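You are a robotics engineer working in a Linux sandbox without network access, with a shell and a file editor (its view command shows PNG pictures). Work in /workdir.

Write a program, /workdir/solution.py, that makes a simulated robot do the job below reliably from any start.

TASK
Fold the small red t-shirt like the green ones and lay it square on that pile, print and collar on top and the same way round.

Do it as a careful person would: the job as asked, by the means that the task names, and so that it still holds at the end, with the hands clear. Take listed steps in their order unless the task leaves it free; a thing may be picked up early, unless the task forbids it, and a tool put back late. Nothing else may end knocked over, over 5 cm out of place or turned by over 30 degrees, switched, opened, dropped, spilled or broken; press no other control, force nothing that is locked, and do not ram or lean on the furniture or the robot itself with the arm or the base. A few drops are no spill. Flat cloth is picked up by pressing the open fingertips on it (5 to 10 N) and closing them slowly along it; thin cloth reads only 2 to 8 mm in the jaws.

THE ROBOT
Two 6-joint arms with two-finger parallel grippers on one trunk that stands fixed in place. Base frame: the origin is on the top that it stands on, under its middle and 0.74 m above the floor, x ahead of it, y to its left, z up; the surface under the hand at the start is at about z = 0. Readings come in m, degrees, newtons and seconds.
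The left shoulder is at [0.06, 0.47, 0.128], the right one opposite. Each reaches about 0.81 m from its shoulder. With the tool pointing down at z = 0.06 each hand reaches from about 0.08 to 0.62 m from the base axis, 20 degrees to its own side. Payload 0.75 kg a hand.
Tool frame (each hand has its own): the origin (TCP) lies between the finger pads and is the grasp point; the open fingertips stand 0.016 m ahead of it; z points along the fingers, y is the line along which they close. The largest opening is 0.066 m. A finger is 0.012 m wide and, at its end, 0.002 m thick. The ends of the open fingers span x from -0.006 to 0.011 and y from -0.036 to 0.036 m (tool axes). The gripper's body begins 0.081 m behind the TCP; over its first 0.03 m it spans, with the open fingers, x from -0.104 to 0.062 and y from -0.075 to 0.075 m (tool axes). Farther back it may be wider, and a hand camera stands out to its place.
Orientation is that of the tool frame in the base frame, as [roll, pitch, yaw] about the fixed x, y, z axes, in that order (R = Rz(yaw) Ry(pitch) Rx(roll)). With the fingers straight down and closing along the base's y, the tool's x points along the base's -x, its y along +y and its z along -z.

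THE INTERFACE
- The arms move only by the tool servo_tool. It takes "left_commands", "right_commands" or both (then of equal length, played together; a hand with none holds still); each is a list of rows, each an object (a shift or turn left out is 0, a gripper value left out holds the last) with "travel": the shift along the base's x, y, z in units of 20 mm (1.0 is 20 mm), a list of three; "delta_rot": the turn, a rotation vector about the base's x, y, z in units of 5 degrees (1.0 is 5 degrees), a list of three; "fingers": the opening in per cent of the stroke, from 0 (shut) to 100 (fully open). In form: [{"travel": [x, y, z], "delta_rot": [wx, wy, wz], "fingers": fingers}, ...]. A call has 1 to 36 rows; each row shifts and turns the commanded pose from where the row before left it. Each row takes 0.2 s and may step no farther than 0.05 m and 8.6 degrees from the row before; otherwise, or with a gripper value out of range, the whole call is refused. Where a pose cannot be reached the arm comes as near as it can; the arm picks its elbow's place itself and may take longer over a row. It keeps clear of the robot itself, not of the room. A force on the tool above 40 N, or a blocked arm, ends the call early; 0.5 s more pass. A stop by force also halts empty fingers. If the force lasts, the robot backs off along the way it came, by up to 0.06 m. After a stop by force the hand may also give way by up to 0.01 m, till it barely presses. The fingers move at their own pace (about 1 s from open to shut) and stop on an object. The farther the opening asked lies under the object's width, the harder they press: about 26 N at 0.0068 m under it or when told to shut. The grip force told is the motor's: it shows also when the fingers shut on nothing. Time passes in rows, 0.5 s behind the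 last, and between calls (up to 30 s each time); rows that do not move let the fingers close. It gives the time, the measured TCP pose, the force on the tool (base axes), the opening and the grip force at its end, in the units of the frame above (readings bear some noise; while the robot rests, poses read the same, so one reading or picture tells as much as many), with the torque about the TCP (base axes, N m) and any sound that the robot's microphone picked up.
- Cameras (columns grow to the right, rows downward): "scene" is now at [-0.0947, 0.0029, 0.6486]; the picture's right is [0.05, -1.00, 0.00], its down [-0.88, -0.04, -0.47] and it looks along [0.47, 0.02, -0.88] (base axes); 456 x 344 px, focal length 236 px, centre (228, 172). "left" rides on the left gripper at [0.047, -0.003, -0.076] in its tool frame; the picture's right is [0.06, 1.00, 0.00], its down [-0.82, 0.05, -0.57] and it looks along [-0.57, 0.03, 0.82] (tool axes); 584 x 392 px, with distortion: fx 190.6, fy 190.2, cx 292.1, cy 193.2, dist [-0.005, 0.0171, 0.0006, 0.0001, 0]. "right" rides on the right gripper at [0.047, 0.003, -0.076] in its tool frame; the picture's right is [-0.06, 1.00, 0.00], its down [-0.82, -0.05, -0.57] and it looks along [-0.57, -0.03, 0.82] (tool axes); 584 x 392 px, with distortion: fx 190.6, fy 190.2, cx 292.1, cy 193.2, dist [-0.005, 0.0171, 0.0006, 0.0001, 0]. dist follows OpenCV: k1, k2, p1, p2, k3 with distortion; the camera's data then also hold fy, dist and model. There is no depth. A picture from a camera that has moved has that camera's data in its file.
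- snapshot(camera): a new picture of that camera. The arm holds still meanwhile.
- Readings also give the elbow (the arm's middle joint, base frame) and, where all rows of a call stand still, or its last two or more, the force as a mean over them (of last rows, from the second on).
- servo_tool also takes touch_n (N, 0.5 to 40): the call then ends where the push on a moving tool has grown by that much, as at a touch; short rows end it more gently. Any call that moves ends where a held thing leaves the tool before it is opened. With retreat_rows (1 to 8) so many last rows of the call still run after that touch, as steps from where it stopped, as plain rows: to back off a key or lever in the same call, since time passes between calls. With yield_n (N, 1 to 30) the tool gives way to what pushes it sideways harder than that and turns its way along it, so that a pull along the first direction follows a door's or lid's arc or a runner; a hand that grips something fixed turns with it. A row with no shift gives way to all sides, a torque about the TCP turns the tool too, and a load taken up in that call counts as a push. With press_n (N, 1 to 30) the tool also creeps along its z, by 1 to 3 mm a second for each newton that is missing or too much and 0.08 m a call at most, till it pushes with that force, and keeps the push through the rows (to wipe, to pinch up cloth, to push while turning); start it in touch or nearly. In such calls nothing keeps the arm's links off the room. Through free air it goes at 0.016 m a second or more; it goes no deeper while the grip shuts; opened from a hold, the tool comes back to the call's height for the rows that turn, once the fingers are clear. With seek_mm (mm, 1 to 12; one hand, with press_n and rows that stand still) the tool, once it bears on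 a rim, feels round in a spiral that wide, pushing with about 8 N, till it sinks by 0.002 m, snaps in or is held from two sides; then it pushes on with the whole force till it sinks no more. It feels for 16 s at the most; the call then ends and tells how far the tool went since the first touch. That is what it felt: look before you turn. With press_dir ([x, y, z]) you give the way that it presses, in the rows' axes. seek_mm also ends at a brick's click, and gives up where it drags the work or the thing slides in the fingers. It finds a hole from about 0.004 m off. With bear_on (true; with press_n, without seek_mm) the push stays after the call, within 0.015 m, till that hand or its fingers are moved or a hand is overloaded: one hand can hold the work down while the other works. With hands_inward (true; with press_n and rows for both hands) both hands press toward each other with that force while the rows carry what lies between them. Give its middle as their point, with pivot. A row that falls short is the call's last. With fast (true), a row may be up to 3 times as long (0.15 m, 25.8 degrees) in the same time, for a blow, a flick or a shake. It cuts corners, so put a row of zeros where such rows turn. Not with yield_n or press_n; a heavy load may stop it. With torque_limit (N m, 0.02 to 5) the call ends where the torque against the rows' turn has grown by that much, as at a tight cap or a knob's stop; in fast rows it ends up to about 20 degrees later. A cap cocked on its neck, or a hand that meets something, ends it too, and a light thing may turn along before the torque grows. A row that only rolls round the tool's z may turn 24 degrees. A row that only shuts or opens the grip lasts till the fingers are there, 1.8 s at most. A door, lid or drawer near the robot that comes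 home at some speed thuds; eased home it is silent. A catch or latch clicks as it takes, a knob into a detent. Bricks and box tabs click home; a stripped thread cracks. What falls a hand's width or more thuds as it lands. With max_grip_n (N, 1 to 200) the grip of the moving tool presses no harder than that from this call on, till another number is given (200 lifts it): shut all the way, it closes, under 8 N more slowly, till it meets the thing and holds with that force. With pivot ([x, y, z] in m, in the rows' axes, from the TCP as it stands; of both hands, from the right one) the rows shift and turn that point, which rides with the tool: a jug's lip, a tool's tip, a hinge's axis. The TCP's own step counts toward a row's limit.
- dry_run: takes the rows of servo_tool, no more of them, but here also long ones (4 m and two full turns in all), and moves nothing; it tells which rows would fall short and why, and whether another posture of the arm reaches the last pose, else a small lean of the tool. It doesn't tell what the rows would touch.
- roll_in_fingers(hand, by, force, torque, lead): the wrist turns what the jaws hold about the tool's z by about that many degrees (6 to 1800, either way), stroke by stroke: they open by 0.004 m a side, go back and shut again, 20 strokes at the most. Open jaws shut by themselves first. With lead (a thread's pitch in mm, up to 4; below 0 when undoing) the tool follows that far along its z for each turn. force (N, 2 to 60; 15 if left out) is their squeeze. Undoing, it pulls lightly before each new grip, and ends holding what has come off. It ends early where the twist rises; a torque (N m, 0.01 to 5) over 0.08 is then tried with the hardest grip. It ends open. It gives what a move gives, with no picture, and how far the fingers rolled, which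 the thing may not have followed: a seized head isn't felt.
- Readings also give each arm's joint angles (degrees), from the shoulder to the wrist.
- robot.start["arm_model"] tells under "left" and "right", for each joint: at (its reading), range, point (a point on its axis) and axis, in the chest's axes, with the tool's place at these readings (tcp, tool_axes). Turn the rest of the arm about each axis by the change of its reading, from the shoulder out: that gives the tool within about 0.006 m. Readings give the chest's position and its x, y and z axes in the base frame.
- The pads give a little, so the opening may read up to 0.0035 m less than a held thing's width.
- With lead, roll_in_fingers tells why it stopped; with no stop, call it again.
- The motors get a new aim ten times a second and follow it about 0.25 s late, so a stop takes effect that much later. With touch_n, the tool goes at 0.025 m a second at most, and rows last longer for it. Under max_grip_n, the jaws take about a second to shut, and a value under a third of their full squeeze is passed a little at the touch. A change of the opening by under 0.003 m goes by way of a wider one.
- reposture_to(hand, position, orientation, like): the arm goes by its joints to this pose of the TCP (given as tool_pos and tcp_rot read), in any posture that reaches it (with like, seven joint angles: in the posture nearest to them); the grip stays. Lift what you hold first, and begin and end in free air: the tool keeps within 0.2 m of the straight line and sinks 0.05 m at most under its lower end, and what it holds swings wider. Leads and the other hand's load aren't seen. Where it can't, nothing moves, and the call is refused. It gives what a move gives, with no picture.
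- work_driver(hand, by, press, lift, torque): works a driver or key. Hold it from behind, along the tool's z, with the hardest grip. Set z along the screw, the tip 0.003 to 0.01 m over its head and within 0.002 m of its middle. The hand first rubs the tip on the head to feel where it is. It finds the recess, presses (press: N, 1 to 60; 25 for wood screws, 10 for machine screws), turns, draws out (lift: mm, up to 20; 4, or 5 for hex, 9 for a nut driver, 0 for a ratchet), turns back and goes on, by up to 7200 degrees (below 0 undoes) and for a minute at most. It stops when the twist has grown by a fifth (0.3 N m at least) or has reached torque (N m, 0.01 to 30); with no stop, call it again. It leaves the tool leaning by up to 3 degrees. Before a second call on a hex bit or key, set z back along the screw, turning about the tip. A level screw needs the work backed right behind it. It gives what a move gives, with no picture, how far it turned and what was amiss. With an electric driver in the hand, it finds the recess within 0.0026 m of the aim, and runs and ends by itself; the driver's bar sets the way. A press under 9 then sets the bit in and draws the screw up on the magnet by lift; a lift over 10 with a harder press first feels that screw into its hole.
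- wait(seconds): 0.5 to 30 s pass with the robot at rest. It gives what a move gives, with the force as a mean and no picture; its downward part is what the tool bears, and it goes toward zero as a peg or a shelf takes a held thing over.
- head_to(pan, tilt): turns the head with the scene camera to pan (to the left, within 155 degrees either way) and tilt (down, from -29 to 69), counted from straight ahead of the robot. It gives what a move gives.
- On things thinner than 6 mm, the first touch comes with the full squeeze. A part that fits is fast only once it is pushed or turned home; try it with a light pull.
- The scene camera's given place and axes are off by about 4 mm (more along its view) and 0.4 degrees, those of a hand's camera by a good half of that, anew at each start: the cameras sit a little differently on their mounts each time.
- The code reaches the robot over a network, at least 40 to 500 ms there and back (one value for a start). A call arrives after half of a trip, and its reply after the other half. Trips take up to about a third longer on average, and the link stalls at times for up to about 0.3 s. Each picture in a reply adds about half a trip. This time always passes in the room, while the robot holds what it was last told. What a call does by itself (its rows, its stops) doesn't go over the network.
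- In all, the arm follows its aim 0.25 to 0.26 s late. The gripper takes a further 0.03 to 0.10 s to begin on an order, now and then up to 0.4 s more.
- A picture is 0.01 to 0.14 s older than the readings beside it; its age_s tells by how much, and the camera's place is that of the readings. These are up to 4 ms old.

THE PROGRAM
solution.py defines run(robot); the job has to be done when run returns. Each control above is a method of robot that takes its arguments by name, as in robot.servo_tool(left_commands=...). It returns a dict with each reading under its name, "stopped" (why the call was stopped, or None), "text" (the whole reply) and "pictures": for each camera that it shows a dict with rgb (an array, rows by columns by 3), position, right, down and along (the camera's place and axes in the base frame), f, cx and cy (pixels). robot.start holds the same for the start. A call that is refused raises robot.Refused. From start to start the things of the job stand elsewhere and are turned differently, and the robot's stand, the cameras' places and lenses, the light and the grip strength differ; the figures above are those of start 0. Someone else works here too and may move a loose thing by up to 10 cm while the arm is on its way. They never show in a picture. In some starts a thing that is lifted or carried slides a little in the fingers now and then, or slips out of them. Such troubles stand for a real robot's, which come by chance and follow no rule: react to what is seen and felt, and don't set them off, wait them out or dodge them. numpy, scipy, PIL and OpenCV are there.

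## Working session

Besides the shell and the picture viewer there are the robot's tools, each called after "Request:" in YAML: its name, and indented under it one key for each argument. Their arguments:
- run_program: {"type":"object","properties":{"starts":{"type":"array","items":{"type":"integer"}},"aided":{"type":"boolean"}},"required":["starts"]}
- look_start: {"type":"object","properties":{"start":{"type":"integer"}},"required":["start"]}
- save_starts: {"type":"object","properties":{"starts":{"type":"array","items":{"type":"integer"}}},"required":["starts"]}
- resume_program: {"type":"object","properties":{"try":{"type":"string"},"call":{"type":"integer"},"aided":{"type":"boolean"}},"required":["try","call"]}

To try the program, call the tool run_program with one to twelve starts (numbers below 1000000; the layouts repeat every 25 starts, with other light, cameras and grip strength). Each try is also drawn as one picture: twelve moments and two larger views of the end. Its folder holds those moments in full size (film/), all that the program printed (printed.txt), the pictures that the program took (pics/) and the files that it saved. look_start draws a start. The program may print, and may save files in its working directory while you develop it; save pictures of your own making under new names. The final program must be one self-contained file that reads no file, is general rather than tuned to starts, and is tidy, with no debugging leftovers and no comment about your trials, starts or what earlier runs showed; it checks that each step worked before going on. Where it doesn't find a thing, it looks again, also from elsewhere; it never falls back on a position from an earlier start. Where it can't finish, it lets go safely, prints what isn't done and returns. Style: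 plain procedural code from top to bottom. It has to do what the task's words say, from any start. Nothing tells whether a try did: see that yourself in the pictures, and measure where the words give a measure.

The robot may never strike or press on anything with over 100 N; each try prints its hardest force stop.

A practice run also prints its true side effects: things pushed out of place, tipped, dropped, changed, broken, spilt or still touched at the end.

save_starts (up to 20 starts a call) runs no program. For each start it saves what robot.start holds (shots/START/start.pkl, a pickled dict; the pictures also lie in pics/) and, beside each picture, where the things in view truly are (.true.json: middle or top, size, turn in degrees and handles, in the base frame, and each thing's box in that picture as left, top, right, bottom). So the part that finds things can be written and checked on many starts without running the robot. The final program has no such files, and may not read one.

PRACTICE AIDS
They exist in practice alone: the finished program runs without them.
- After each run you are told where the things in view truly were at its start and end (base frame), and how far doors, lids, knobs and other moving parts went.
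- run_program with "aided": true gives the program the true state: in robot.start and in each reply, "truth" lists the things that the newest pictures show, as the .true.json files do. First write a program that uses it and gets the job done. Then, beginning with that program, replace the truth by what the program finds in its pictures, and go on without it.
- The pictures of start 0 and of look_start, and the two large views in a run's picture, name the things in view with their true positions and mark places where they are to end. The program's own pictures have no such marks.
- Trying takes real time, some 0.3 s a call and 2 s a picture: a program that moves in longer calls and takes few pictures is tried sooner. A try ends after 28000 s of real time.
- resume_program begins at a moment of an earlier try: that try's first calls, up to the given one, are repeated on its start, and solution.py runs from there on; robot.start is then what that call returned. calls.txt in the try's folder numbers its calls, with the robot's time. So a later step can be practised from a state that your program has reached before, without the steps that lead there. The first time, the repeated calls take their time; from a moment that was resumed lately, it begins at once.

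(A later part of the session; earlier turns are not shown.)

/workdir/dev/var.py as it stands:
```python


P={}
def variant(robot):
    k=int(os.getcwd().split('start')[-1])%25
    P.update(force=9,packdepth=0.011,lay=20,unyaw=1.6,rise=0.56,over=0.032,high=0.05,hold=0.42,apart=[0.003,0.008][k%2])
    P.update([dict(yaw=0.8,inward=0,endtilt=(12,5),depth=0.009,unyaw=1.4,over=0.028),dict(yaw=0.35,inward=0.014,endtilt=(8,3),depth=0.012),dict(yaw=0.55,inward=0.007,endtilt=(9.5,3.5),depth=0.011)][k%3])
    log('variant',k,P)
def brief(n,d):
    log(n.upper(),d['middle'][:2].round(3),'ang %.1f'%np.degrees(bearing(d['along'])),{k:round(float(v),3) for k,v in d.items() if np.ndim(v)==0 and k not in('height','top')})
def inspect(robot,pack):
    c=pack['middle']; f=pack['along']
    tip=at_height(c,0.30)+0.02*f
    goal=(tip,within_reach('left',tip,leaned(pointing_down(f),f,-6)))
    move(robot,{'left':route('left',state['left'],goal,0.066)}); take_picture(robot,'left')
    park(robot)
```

View /workdir/pics/m.png

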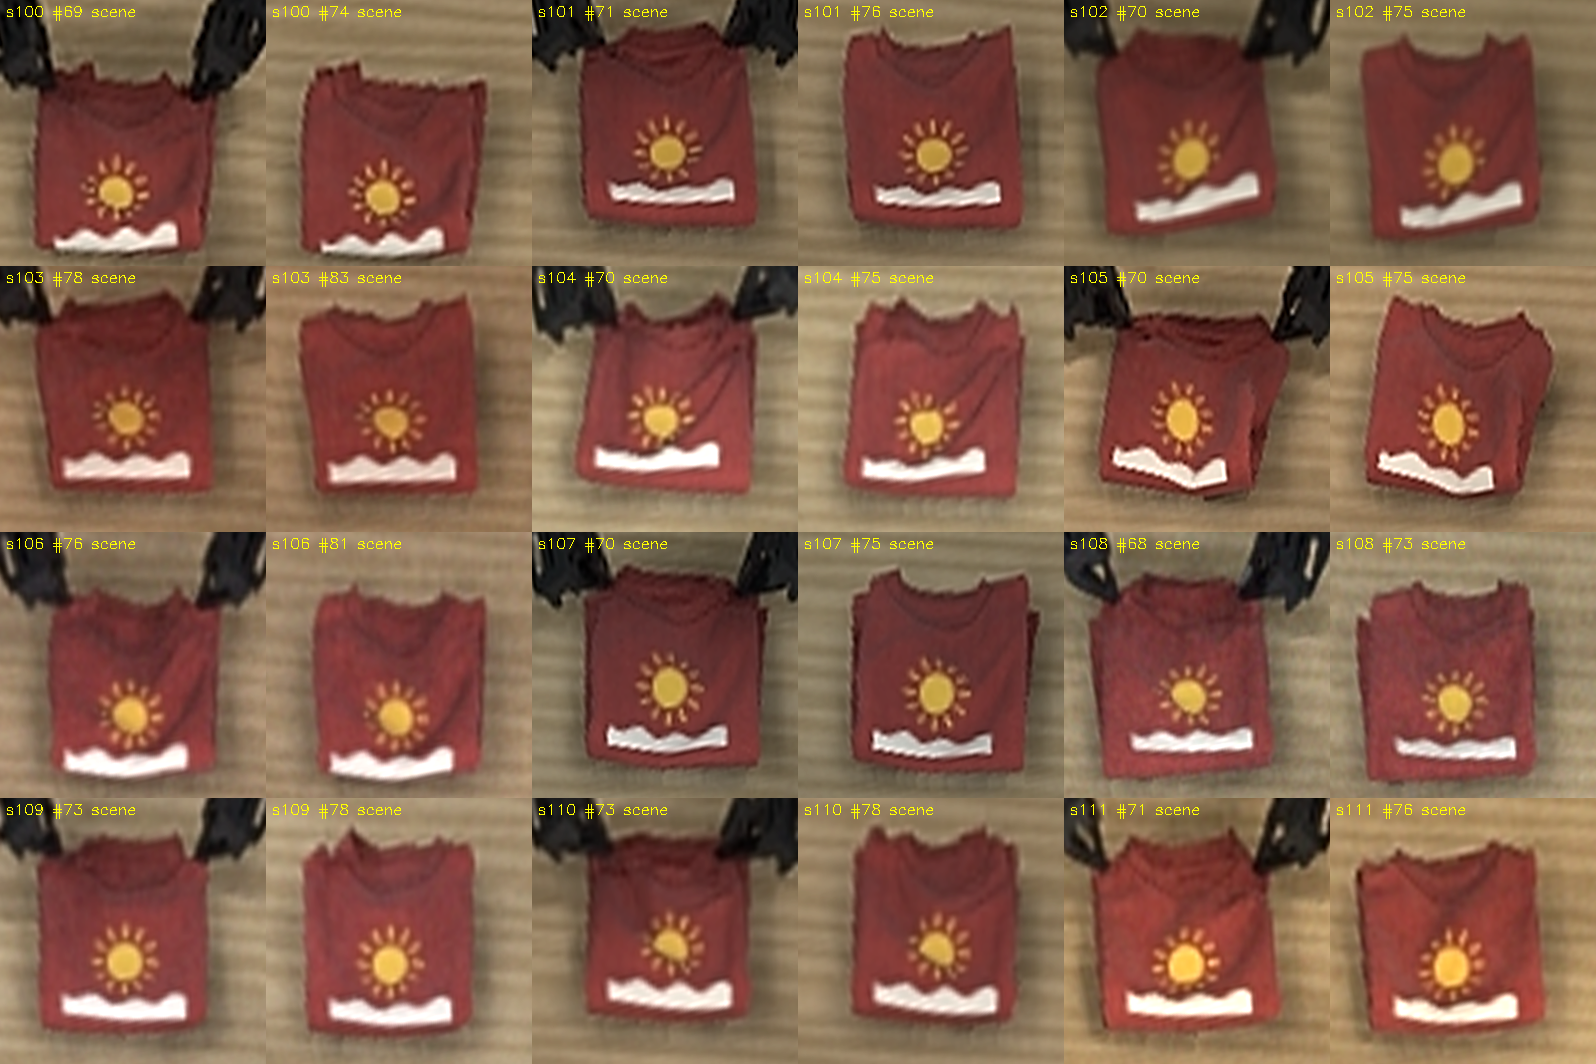

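View /workdir/pics/m2.png

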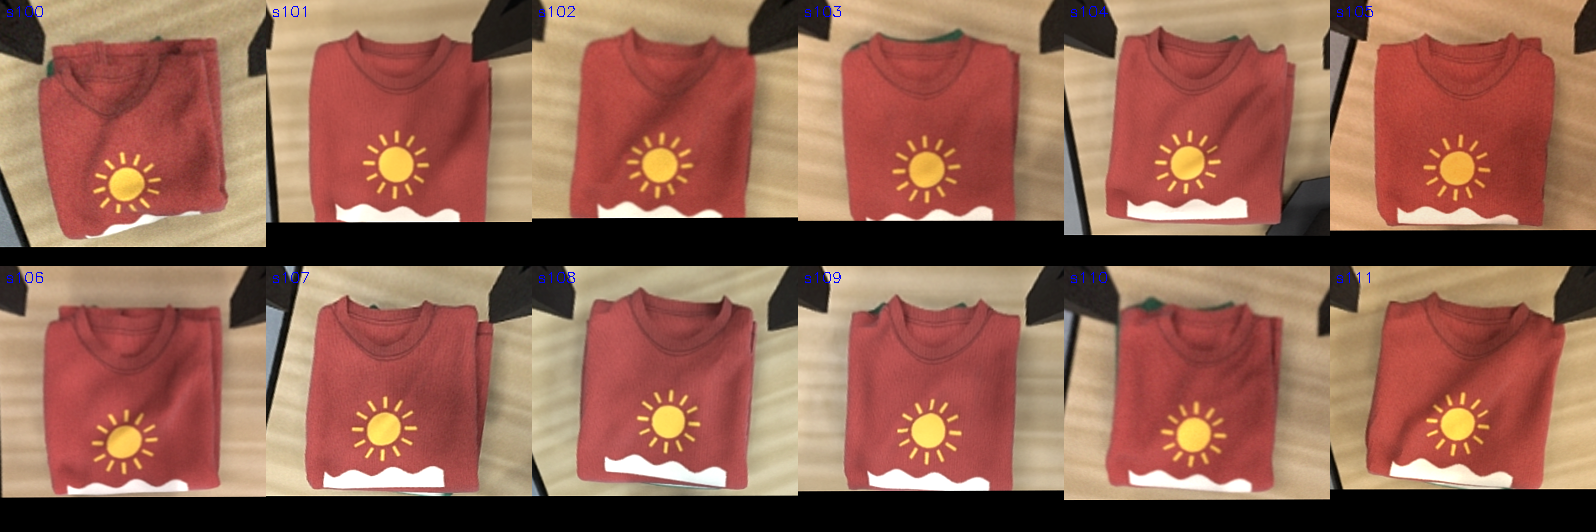

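```bash
cd /workdir && cat build.sh && cat dev/base.py
```

```text
cat dev/base.py dev/fold.py dev/var.py dev/dbg.py > solution.py; python3 -m py_compile solution.py && echo built; date
"""Fold the red t-shirt like the green ones and lay it on their pile."""
import cv2
import numpy as np
from scipy.ndimage import map_coordinates
from scipy.optimize import least_squares
from scipy.spatial.transform import Rotation

SIDE = {"left": 1, "right": -1}
HAND = {1: "left", -1: "right"}
UP = np.array([0.0, 0.0, 1.0])
TIP = 0.016            # the fingertips stand this far ahead of the TCP
WRIST = 0.216          # from the fingertips back to the wrist's middle
ARM = 0.606            # from the shoulder to the wrist, stretched out
CELL = 0.002           # cell size of the top view of the table
MAP = np.stack(np.broadcast_arrays(*np.ogrid[0:0.85:CELL, -0.6:0.95:CELL], 0.0), axis=-1)

state = {}             # the last readings and each hand's commanded pose


# ---------------------------------------------------------------- geometry

def unit(vector):
    return vector / np.linalg.norm(vector)


def at_height(point, z):
    return np.array([point[0], point[1], z])


def heading(angle):
    return np.array([np.cos(angle), np.sin(angle), 0.0])


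def pointing_down(facing):
    """Fingers down, closing across `facing`, with the hand's camera looking along it."""
    return Rotation.from_matrix(np.column_stack([-facing, np.cross(UP, facing), -UP]))


def leaned(turn, toward, degrees):
    """Swing the fingertips toward a level direction."""
    return Rotation.from_rotvec(np.cross(toward, UP) * np.radians(degrees)) * turn


def shoulder(hand):
    return state["shoulder"][hand]


def reachable(hand, tip, turn):
    """Whether the arm takes this pose with both its elbow and its wrist well short of straight."""
    fingers = turn.apply(UP)
    arm = tip - WRIST * fingers - shoulder(hand)
    stretch = np.linalg.norm(arm)
    if not 0.17 < stretch < ARM - 0.02:
        return False
    forearm_slope = np.arccos(stretch / ARM) - np.arcsin(arm[2] / stretch)
    return fingers @ (np.sin(forearm_slope) * unit(at_height(arm, 0)) + np.cos(forearm_slope) * UP) < -0.2


def within_reach(hand, tip, turn, toward=None):
    """Lean the tool, along its arm's direction unless told another, as little as the arm needs."""
    if toward is None:
        toward = unit(at_height(tip - shoulder(hand), 0))
    for degrees in sorted(range(-60, 61), key=abs):
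        if reachable(hand, tip, leaned(turn, toward, degrees)):
            return leaned(turn, toward, degrees)
    raise RuntimeError("the shirt is out of reach")


# ---------------------------------------------------------------- moving

def measured(hand):
    """Fingertip position and tool orientation, as the motors read them."""
    turn = Rotation.from_euler("xyz", state["reading"][hand + "_tcp_rot"], degrees=True)
    return np.array(state["reading"][hand + "_tool_pos"]) + TIP * turn.apply(UP), turn


def opening(hand):
    return state["reading"][hand + "_width"]


def move(robot, paths, step=0.045, rest=0, **options):
    """Take the hands together through their lists of (fingertip, orientation, opening)."""
    rows = {hand: [] for hand in paths}
    for goals in zip(*paths.values()):
        shifts, spins = {}, {}
        for hand, (tip, turn, _) in zip(paths, goals):
            last_tip, last_turn = state[hand]
            shifts[hand] = tip - last_tip - TIP * (turn.apply(UP) - last_turn.apply(UP))
            spins[hand] = (turn * last_turn.inv()).as_rotvec(degrees=True)
            state[hand] = (tip, turn)
        count = 1 + int(max(max(np.linalg.norm(shifts[hand]) / step, np.linalg.norm(spins[hand]) / 8.4)
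                            for hand in paths))
        for hand, (_, _, width) in zip(paths, goals):
            row = {"travel": (shifts[hand] / count / 0.02).tolist(), "delta_rot": (spins[hand] / count / 5).tolist()}
            if width is not None:
                row["fingers"] = float(np.clip(100 * width / 0.066, 0, 100))
            rows[hand] += [row] * count
    for hand in paths:
        rows[hand] += [{}] * rest
    for first in range(0, max(map(len, rows.values())), 36):
        reply = robot.servo_tool(**{hand + "_commands": rows[hand][first:first + 36] for hand in paths}, **options)
        state["reading"] = reply
        if reply["stopped"]:
            break
    arrived = not reply["stopped"] and all(np.linalg.norm(measured(hand)[0] - state[hand][0]) < 0.04 for hand in paths)
    if not arrived:
        for hand in paths:
            state[hand] = measured(hand)
    return arrived


def set_fingers(robot, hands, widths, rest=0):
    move(robot, {hand: [(*state[hand], width) for width in widths] for hand in hands}, rest=rest)


def park(robot):
    """Raise the hands and take them to the sides, out of the scene camera's way."""
    paths = {}
    for hand, side in SIDE.items():
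        tip, turn = state[hand]
        above = at_height(tip, max(tip[2], 0.13))
        aside = np.array([0.38, side * 0.42, 0.30])
        paths[hand] = [(above, within_reach(hand, above, turn), None)]
        paths[hand] += route(hand, paths[hand][0], (aside, pointing_down(heading(0))), None)
    move(robot, paths)
    for hand in SIDE:
        state[hand] = tip, turn = paths[hand][-1][:2]
        state["reading"] = robot.reposture_to(hand=hand, position=(tip - TIP * turn.apply(UP)).tolist(),
                                              orientation=turn.as_euler("xyz", degrees=True).tolist(),
                                              like=[10, 0, 0, 80, 0, 105, 10])


def wrist_roll(hand, tip, turn):
    """The tool's turn about the vertical, counted from the arm's own direction, and its lean."""
    lean = Rotation.align_vectors([turn.apply(UP)], [-UP])[0]
    facing = (lean.inv() * turn).apply([-1, 0, 0])
    outward = tip - shoulder(hand)
    return np.arctan2(np.cross(outward, facing)[2], outward @ facing), lean.as_rotvec()


def route(hand, start, goal, width, count=8):
    """Waypoints along a straight line that turn the wrist the way round that it can go."""
    roll_a, lean_a = wrist_roll(hand, *start[:2])
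    roll_b, lean_b = wrist_roll(hand, *goal[:2])
    path = []
    for t in np.linspace(0, 1, count + 1)[1:]:
        tip = start[0] + t * (goal[0] - start[0])
        outward = tip - shoulder(hand)
        facing = heading(np.arctan2(outward[1], outward[0]) + roll_a + t * (roll_b - roll_a))
        turn = Rotation.from_rotvec(lean_a + t * (lean_b - lean_a)) * pointing_down(facing)
        path.append((tip, within_reach(hand, tip, turn), width))
    return path


# ---------------------------------------------------------------- seeing

def redness(rgb):
    r, g, b = cv2.split(cv2.GaussianBlur(rgb.astype(np.float32), (0, 0), 0.6))
    return (r - 2 * g + np.minimum(b, g)) / (r + 15) - 0.2


def greenness(rgb):
    r, g, b = cv2.split(cv2.GaussianBlur(rgb.astype(np.float32), (0, 0), 0.6))
    return (g - np.maximum(r, 1.08 * b)) / (g + 15) - 0.01


def woodiness(rgb):
    r, g, b = cv2.split(cv2.GaussianBlur(rgb.astype(np.float32), (0, 0), 0.8))
    warm = (r > 1.15 * b) & (r > g) & (redness(rgb) < 0)
    warm &= g > 0.5 * np.percentile(np.append(g[warm], 100), 80)
    blueness = b / (r + 1)
    return (warm & (np.abs(blueness / np.median(np.append(blueness[warm], 0.6)) - 1) < 0.27)).astype(np.float32) - 0.5


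def pixels_of(picture, points):
    """Where points of the base frame show in a picture of the scene camera."""
    offset = points - picture["position"]
    depth = np.maximum(offset @ picture["along"], 1e-3)
    return np.stack([picture["cx"] + picture["f"] * (offset @ picture["right"]) / depth,
                     picture["cy"] + picture["f"] * (offset @ picture["down"]) / depth], axis=-1)


def rays_of(picture, pixels):
    lens = np.array([[picture["f"], 0, picture["cx"]], [0, picture.get("fy", picture["f"]), picture["cy"]], [0, 0, 1]])
    flat = cv2.undistortPoints(np.array(pixels, float).reshape(-1, 1, 2), lens,
                               np.array(picture.get("dist", np.zeros(5)), float))[:, 0]
    return flat[:, :1] * picture["right"] + flat[:, 1:] * picture["down"] + picture["along"]


def take_picture(robot, camera):
    return robot.snapshot(camera=camera)["pictures"][camera]


def from_above(picture, score, height):
    """Where a score of the scene picture is positive, drawn on the level plane at that height."""
    pixels = pixels_of(picture, MAP + height * UP).astype(np.float32)
    return (cv2.remap(score, pixels, None, cv2.INTER_LINEAR, borderValue=-1) > 0).astype(np.uint8)


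def largest_blot(mask):
    mask = cv2.morphologyEx(mask, cv2.MORPH_OPEN, np.ones((3, 3)))
    return max(cv2.findContours(mask, cv2.RETR_EXTERNAL, cv2.CHAIN_APPROX_NONE)[0], key=cv2.contourArea, default=None)


def patch_of(mask, height):
    """The largest blot of a top view: its cells, its outline and a map of distances to that outline."""
    contour = largest_blot(mask)
    if contour is None or cv2.contourArea(contour) * CELL ** 2 < 0.012:
        return None
    mask = cv2.drawContours(np.zeros_like(mask), [contour], 0, 1, -1)
    outside = cv2.distanceTransform(1 - mask, cv2.DIST_L2, 5)
    inside = cv2.distanceTransform(mask, cv2.DIST_L2, 5)
    distance = cv2.GaussianBlur(np.where(mask, 0.5 - inside, outside - 0.5) * CELL, (0, 0), 1.2)
    return {"middle": MAP[mask > 0].mean(axis=0), "outline": MAP[contour[:, 0, 1], contour[:, 0, 0]],
            "distance": distance, "height": height}


def red_patch(picture, height):
    return patch_of(from_above(picture, redness(picture["rgb"]), height), height)


def footprint(picture, score, bottom, top):
    """The plan of a thick, convex thing: what its silhouettes at its bottom and at its top have in common."""
    common = np.ones(MAP.shape[:2], np.uint8)
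    for height in (bottom, top):
        contour = largest_blot(from_above(picture, score, height))
        if contour is None:
            return None
        common &= cv2.fillConvexPoly(np.zeros_like(common), cv2.convexHull(contour), 1)
    return patch_of(common, (bottom + top) / 2)


def rectangle(patch, roughly):
    """Middle, axes and size of a folded shirt whose collar lies roughly in the given direction."""
    rim = patch["outline"] - patch["middle"]
    angles = np.arctan2(roughly[1], roughly[0]) + np.radians(np.arange(-45, 45))
    angle = min(angles, key=lambda a: np.ptp(rim @ heading(a)) * np.ptp(rim @ heading(a + np.pi / 2)))
    for _ in range(2):
        u, v = rim @ heading(angle), rim @ heading(angle + np.pi / 2)
        sides = [(np.abs(u) < 0.33 * np.ptp(u)) & (sign * v > 0) for sign in (1, -1)]
        angle += np.mean([np.polyfit(u[side], v[side], 1)[0] for side in sides])
    along, across = heading(angle), heading(angle + np.pi / 2)
    left, right = (np.mean(rim[side] @ across) for side in sides)
    low, high = np.percentile(rim @ along, [4, 99.5])
    return {"middle": patch["middle"] + (low + high) / 2 * along + (left + right) / 2 * across,
            "along": along, "across": across, "length": high - low + CELL, "width": left - right + CELL}


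def green_pile(picture, top):
    """The pile's rectangle; its collar is at the end away from the print."""
    score = greenness(picture["rgb"])
    patch = footprint(picture, score, 0.2 * top, 0.85 * top)
    if patch is None:
        return None
    printed = from_above(picture, -score, top) & (patch["distance"] < -0.008)
    if printed.sum() < 50:
        return None
    return dict(patch, **rectangle(patch, patch["middle"] - MAP[printed > 0].mean(axis=0)), top=top)


def distance_to(patch, points):
    """Distance from a patch's outline: below zero inside it."""
    cells = (points - MAP[0, 0])[:, :2].T / CELL
    return map_coordinates(patch["distance"], cells, order=1, mode="nearest", output=float)


def search(robot, what, finder):
    """Look for a thing with the hands out of the way, turning the head till all of it shows."""
    if any(state[hand][0][2] < 0.27 for hand in SIDE):
        park(robot)
    for pan, tilt in ((12, 55), (-15, 55), (38, 50), (5, 40)):
        if np.abs(np.subtract(state["reading"]["head pan, tilt"], (pan, tilt))).max() > 2:
            state["reading"] = robot.head_to(pan=pan, tilt=tilt)
        state["scene"] = picture = take_picture(robot, "scene")
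        found = finder(picture)
        if found is not None:
            pixels = pixels_of(picture, found["outline"] + found["height"] * UP)
            if (pixels > 6).all() and (pixels < np.array(picture["rgb"].shape[1::-1]) - 7).all():
                return found
    raise RuntimeError(what + " is not in view")


def find_shirt(robot, height):
    return search(robot, "the red shirt", lambda picture: red_patch(picture, height))


def spread_shirt(patch):
    """Axes and landmarks of the spread shirt, found from its mirror symmetry."""
    middle = patch["middle"]
    rim = patch["outline"] - middle

    def asymmetry(angle):
        across = np.cross(UP, heading(angle))
        return np.abs(distance_to(patch, middle + rim - 2 * np.outer(rim @ across, across))).mean()

    angle = min(np.radians(np.arange(-90, 90, 0.5)), key=asymmetry)
    along = heading(angle)
    across = np.cross(UP, along)
    if rim[np.argmax(np.abs(rim @ across))] @ along < 0:
        along, across = -along, -across
    u, v = rim @ along, rim @ across
    hem = np.median(u[(u < 0) & (np.abs(v) < 0.5 * v.max())]) - CELL / 2
    half_width = np.median(np.abs(v[(u > 0.8 * hem) & (u < 0.2 * hem)])) + CELL / 2
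    return {**patch, "hem": at_height(middle + hem * along, 0), "along": along, "across": across,
            "length": u.max() - hem, "half_width": half_width, "span": np.ptp(v), "asymmetry": asymmetry(angle)}


def edge_along(patch, start, direction):
    """Where a line from a point inside a patch leaves it."""
    line = start + np.outer(np.arange(0, 0.5, 0.001), direction)
    inside = np.flatnonzero(distance_to(patch, line) < 0)
    if len(inside) == 0:
        raise RuntimeError("the shirt does not lie as expected")
    return at_height(line[inside[-1]], patch["height"])


def rim_rays(picture):
    """Sight lines to the places where red cloth borders on the bare table."""
    score = redness(picture["rgb"])
    red = cv2.morphologyEx((score > 0).astype(np.uint8), cv2.MORPH_OPEN, np.ones((3, 3)))
    wood = woodiness(picture["rgb"]) > 0
    other = cv2.morphologyEx((~wood & (red == 0)).astype(np.uint8), cv2.MORPH_OPEN, np.ones((2, 2)))
    other[[0, -1]] = other[:, [0, -1]] = 1
    rim = (red > cv2.erode(red, np.ones((3, 3)))) & (cv2.dilate(other, np.ones((7, 7))) == 0)
    slope = np.stack(np.gradient(score), axis=-1)[rim]
    refined = np.argwhere(rim) - np.clip(slope * (score[rim] / ((slope ** 2).sum(axis=1) + 1e-6))[:, None], -1, 1)
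    return rays_of(picture, refined[::1 + len(refined) // 400, ::-1]) if len(refined) >= 30 else None


def hand_error(robot, hand, patch, spot):
    """How far the hand truly is from its reading: match the shirt's outline in its camera to the scene's."""
    picture = take_picture(robot, hand)
    rays = rim_rays(picture)
    if rays is None:
        return None
    tip = measured(hand)[0]

    def rim(error):
        spin = Rotation.from_rotvec(error[3:])
        eye = tip + error[:3] + spin.apply(picture["position"] - tip)
        turned = spin.apply(rays)
        depth = (patch["height"] - eye[2]) / np.minimum(turned[:, 2], -0.1)
        return eye + turned * depth[:, None], 0.002 + 0.05 * depth ** 2

    def misfit(error):
        points, blur = rim(error)
        terms = distance_to(patch, points) / blur
        return np.concatenate([terms / (1 + terms ** 2) ** 0.3, error[:3] / 0.004, error[3:] / 0.02])

    error = least_squares(misfit, np.zeros(6), x_scale=[0.005] * 3 + [0.03] * 3, max_nfev=30).x
    points, blur = rim(error)
    matched = np.mean(np.abs(distance_to(patch, points)) < 2 * blur)
    near = points[(np.linalg.norm(points - spot, axis=1) < 0.05) & (np.abs(distance_to(patch, points)) < 0.015)]
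    local = least_squares(lambda shift: np.append(distance_to(patch, near + at_height(shift, 0)), shift), [0.0, 0.0],
                          x_scale=0.005, max_nfev=10).x
    log("hand_error", hand, np.round(error[:3] * 1000, 1), np.round(np.degrees(error[3:]), 1), round(matched, 2), len(near), np.round(local * 1000, 1))
    if matched < 0.55 or np.linalg.norm(error[:3]) > 0.045:
        return None
    return error[:3] + at_height(local, 0), Rotation.from_rotvec(error[3:])


def corner_error(robot, hand, patch, spot):
    """How far the hand truly is from its reading, judged by where its camera sees a corner of the folded shirt."""
    picture = take_picture(robot, hand)
    red = cv2.morphologyEx((redness(picture["rgb"]) > 0).astype(np.uint8), cv2.MORPH_OPEN, np.ones((5, 5)))
    if not red.any():
        return None
    rays = rays_of(picture, np.argwhere(red)[:, ::-1])
    seen = picture["position"] + rays * (patch["height"] - picture["position"][2]) / np.minimum(rays[:, 2:], -0.1)
    out = unit(at_height(spot - patch["middle"], 0))
    corners = []
    for points in (patch["outline"], seen):
        points = points[np.linalg.norm((points - spot)[:, :2], axis=1) < 0.08]
        if len(points) < 10:
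            return None
        reach = points @ out
        flanks = points[np.abs(reach - reach.max() + 0.008) < 0.008] @ np.cross(UP, out)
        corners.append(reach.max() * out + (flanks.min() + flanks.max()) / 2 * np.cross(UP, out))
    log("corner_error", np.round((corners[0] - corners[1]) * 1000, 1))
    if np.linalg.norm(corners[0] - corners[1]) > 0.045:
        return None
    return corners[0] - corners[1], Rotation.identity()


def shifted(points, pivot, shift):
    """Points after a slide over the table; `shift` is x, y and a turn about the pivot."""
    return pivot + at_height(shift, 0) + Rotation.from_rotvec(shift[2] * UP).apply(points - pivot)


def track(picture, patch, pivot, out, guess):
    """How the part of the shirt that stays on the table, inside the pivot, has slid since `patch` was seen."""
    rays = rim_rays(picture)
    if rays is None:
        return guess
    seen = picture["position"] + rays * ((patch["height"] - picture["position"][2]) / rays[:, 2:])

    def misfit(shift, scale):
        before = pivot + Rotation.from_rotvec(-shift[2] * UP).apply(seen - pivot - at_height(shift, 0))
        terms = distance_to(patch, before) / scale
        return np.concatenate([terms / (1 + terms ** 2) ** 0.4, (shift - guess) / [0.02, 0.02, 0.05]])

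    shift = guess
    seen = seen[(seen - shifted(pivot, pivot, guess)) @ Rotation.from_rotvec(guess[2] * UP).apply(out) < -0.02]
    for scale in (0.02, 0.006, 0.002):
        shift = least_squares(misfit, shift, args=(scale,), x_scale=[0.01, 0.01, 0.05], max_nfev=20).x
    log("track", np.round(guess, 3), np.round(shift, 3), len(seen), np.mean(np.abs(misfit(shift, 0.002)) < 1).round(2))
    return shift
```

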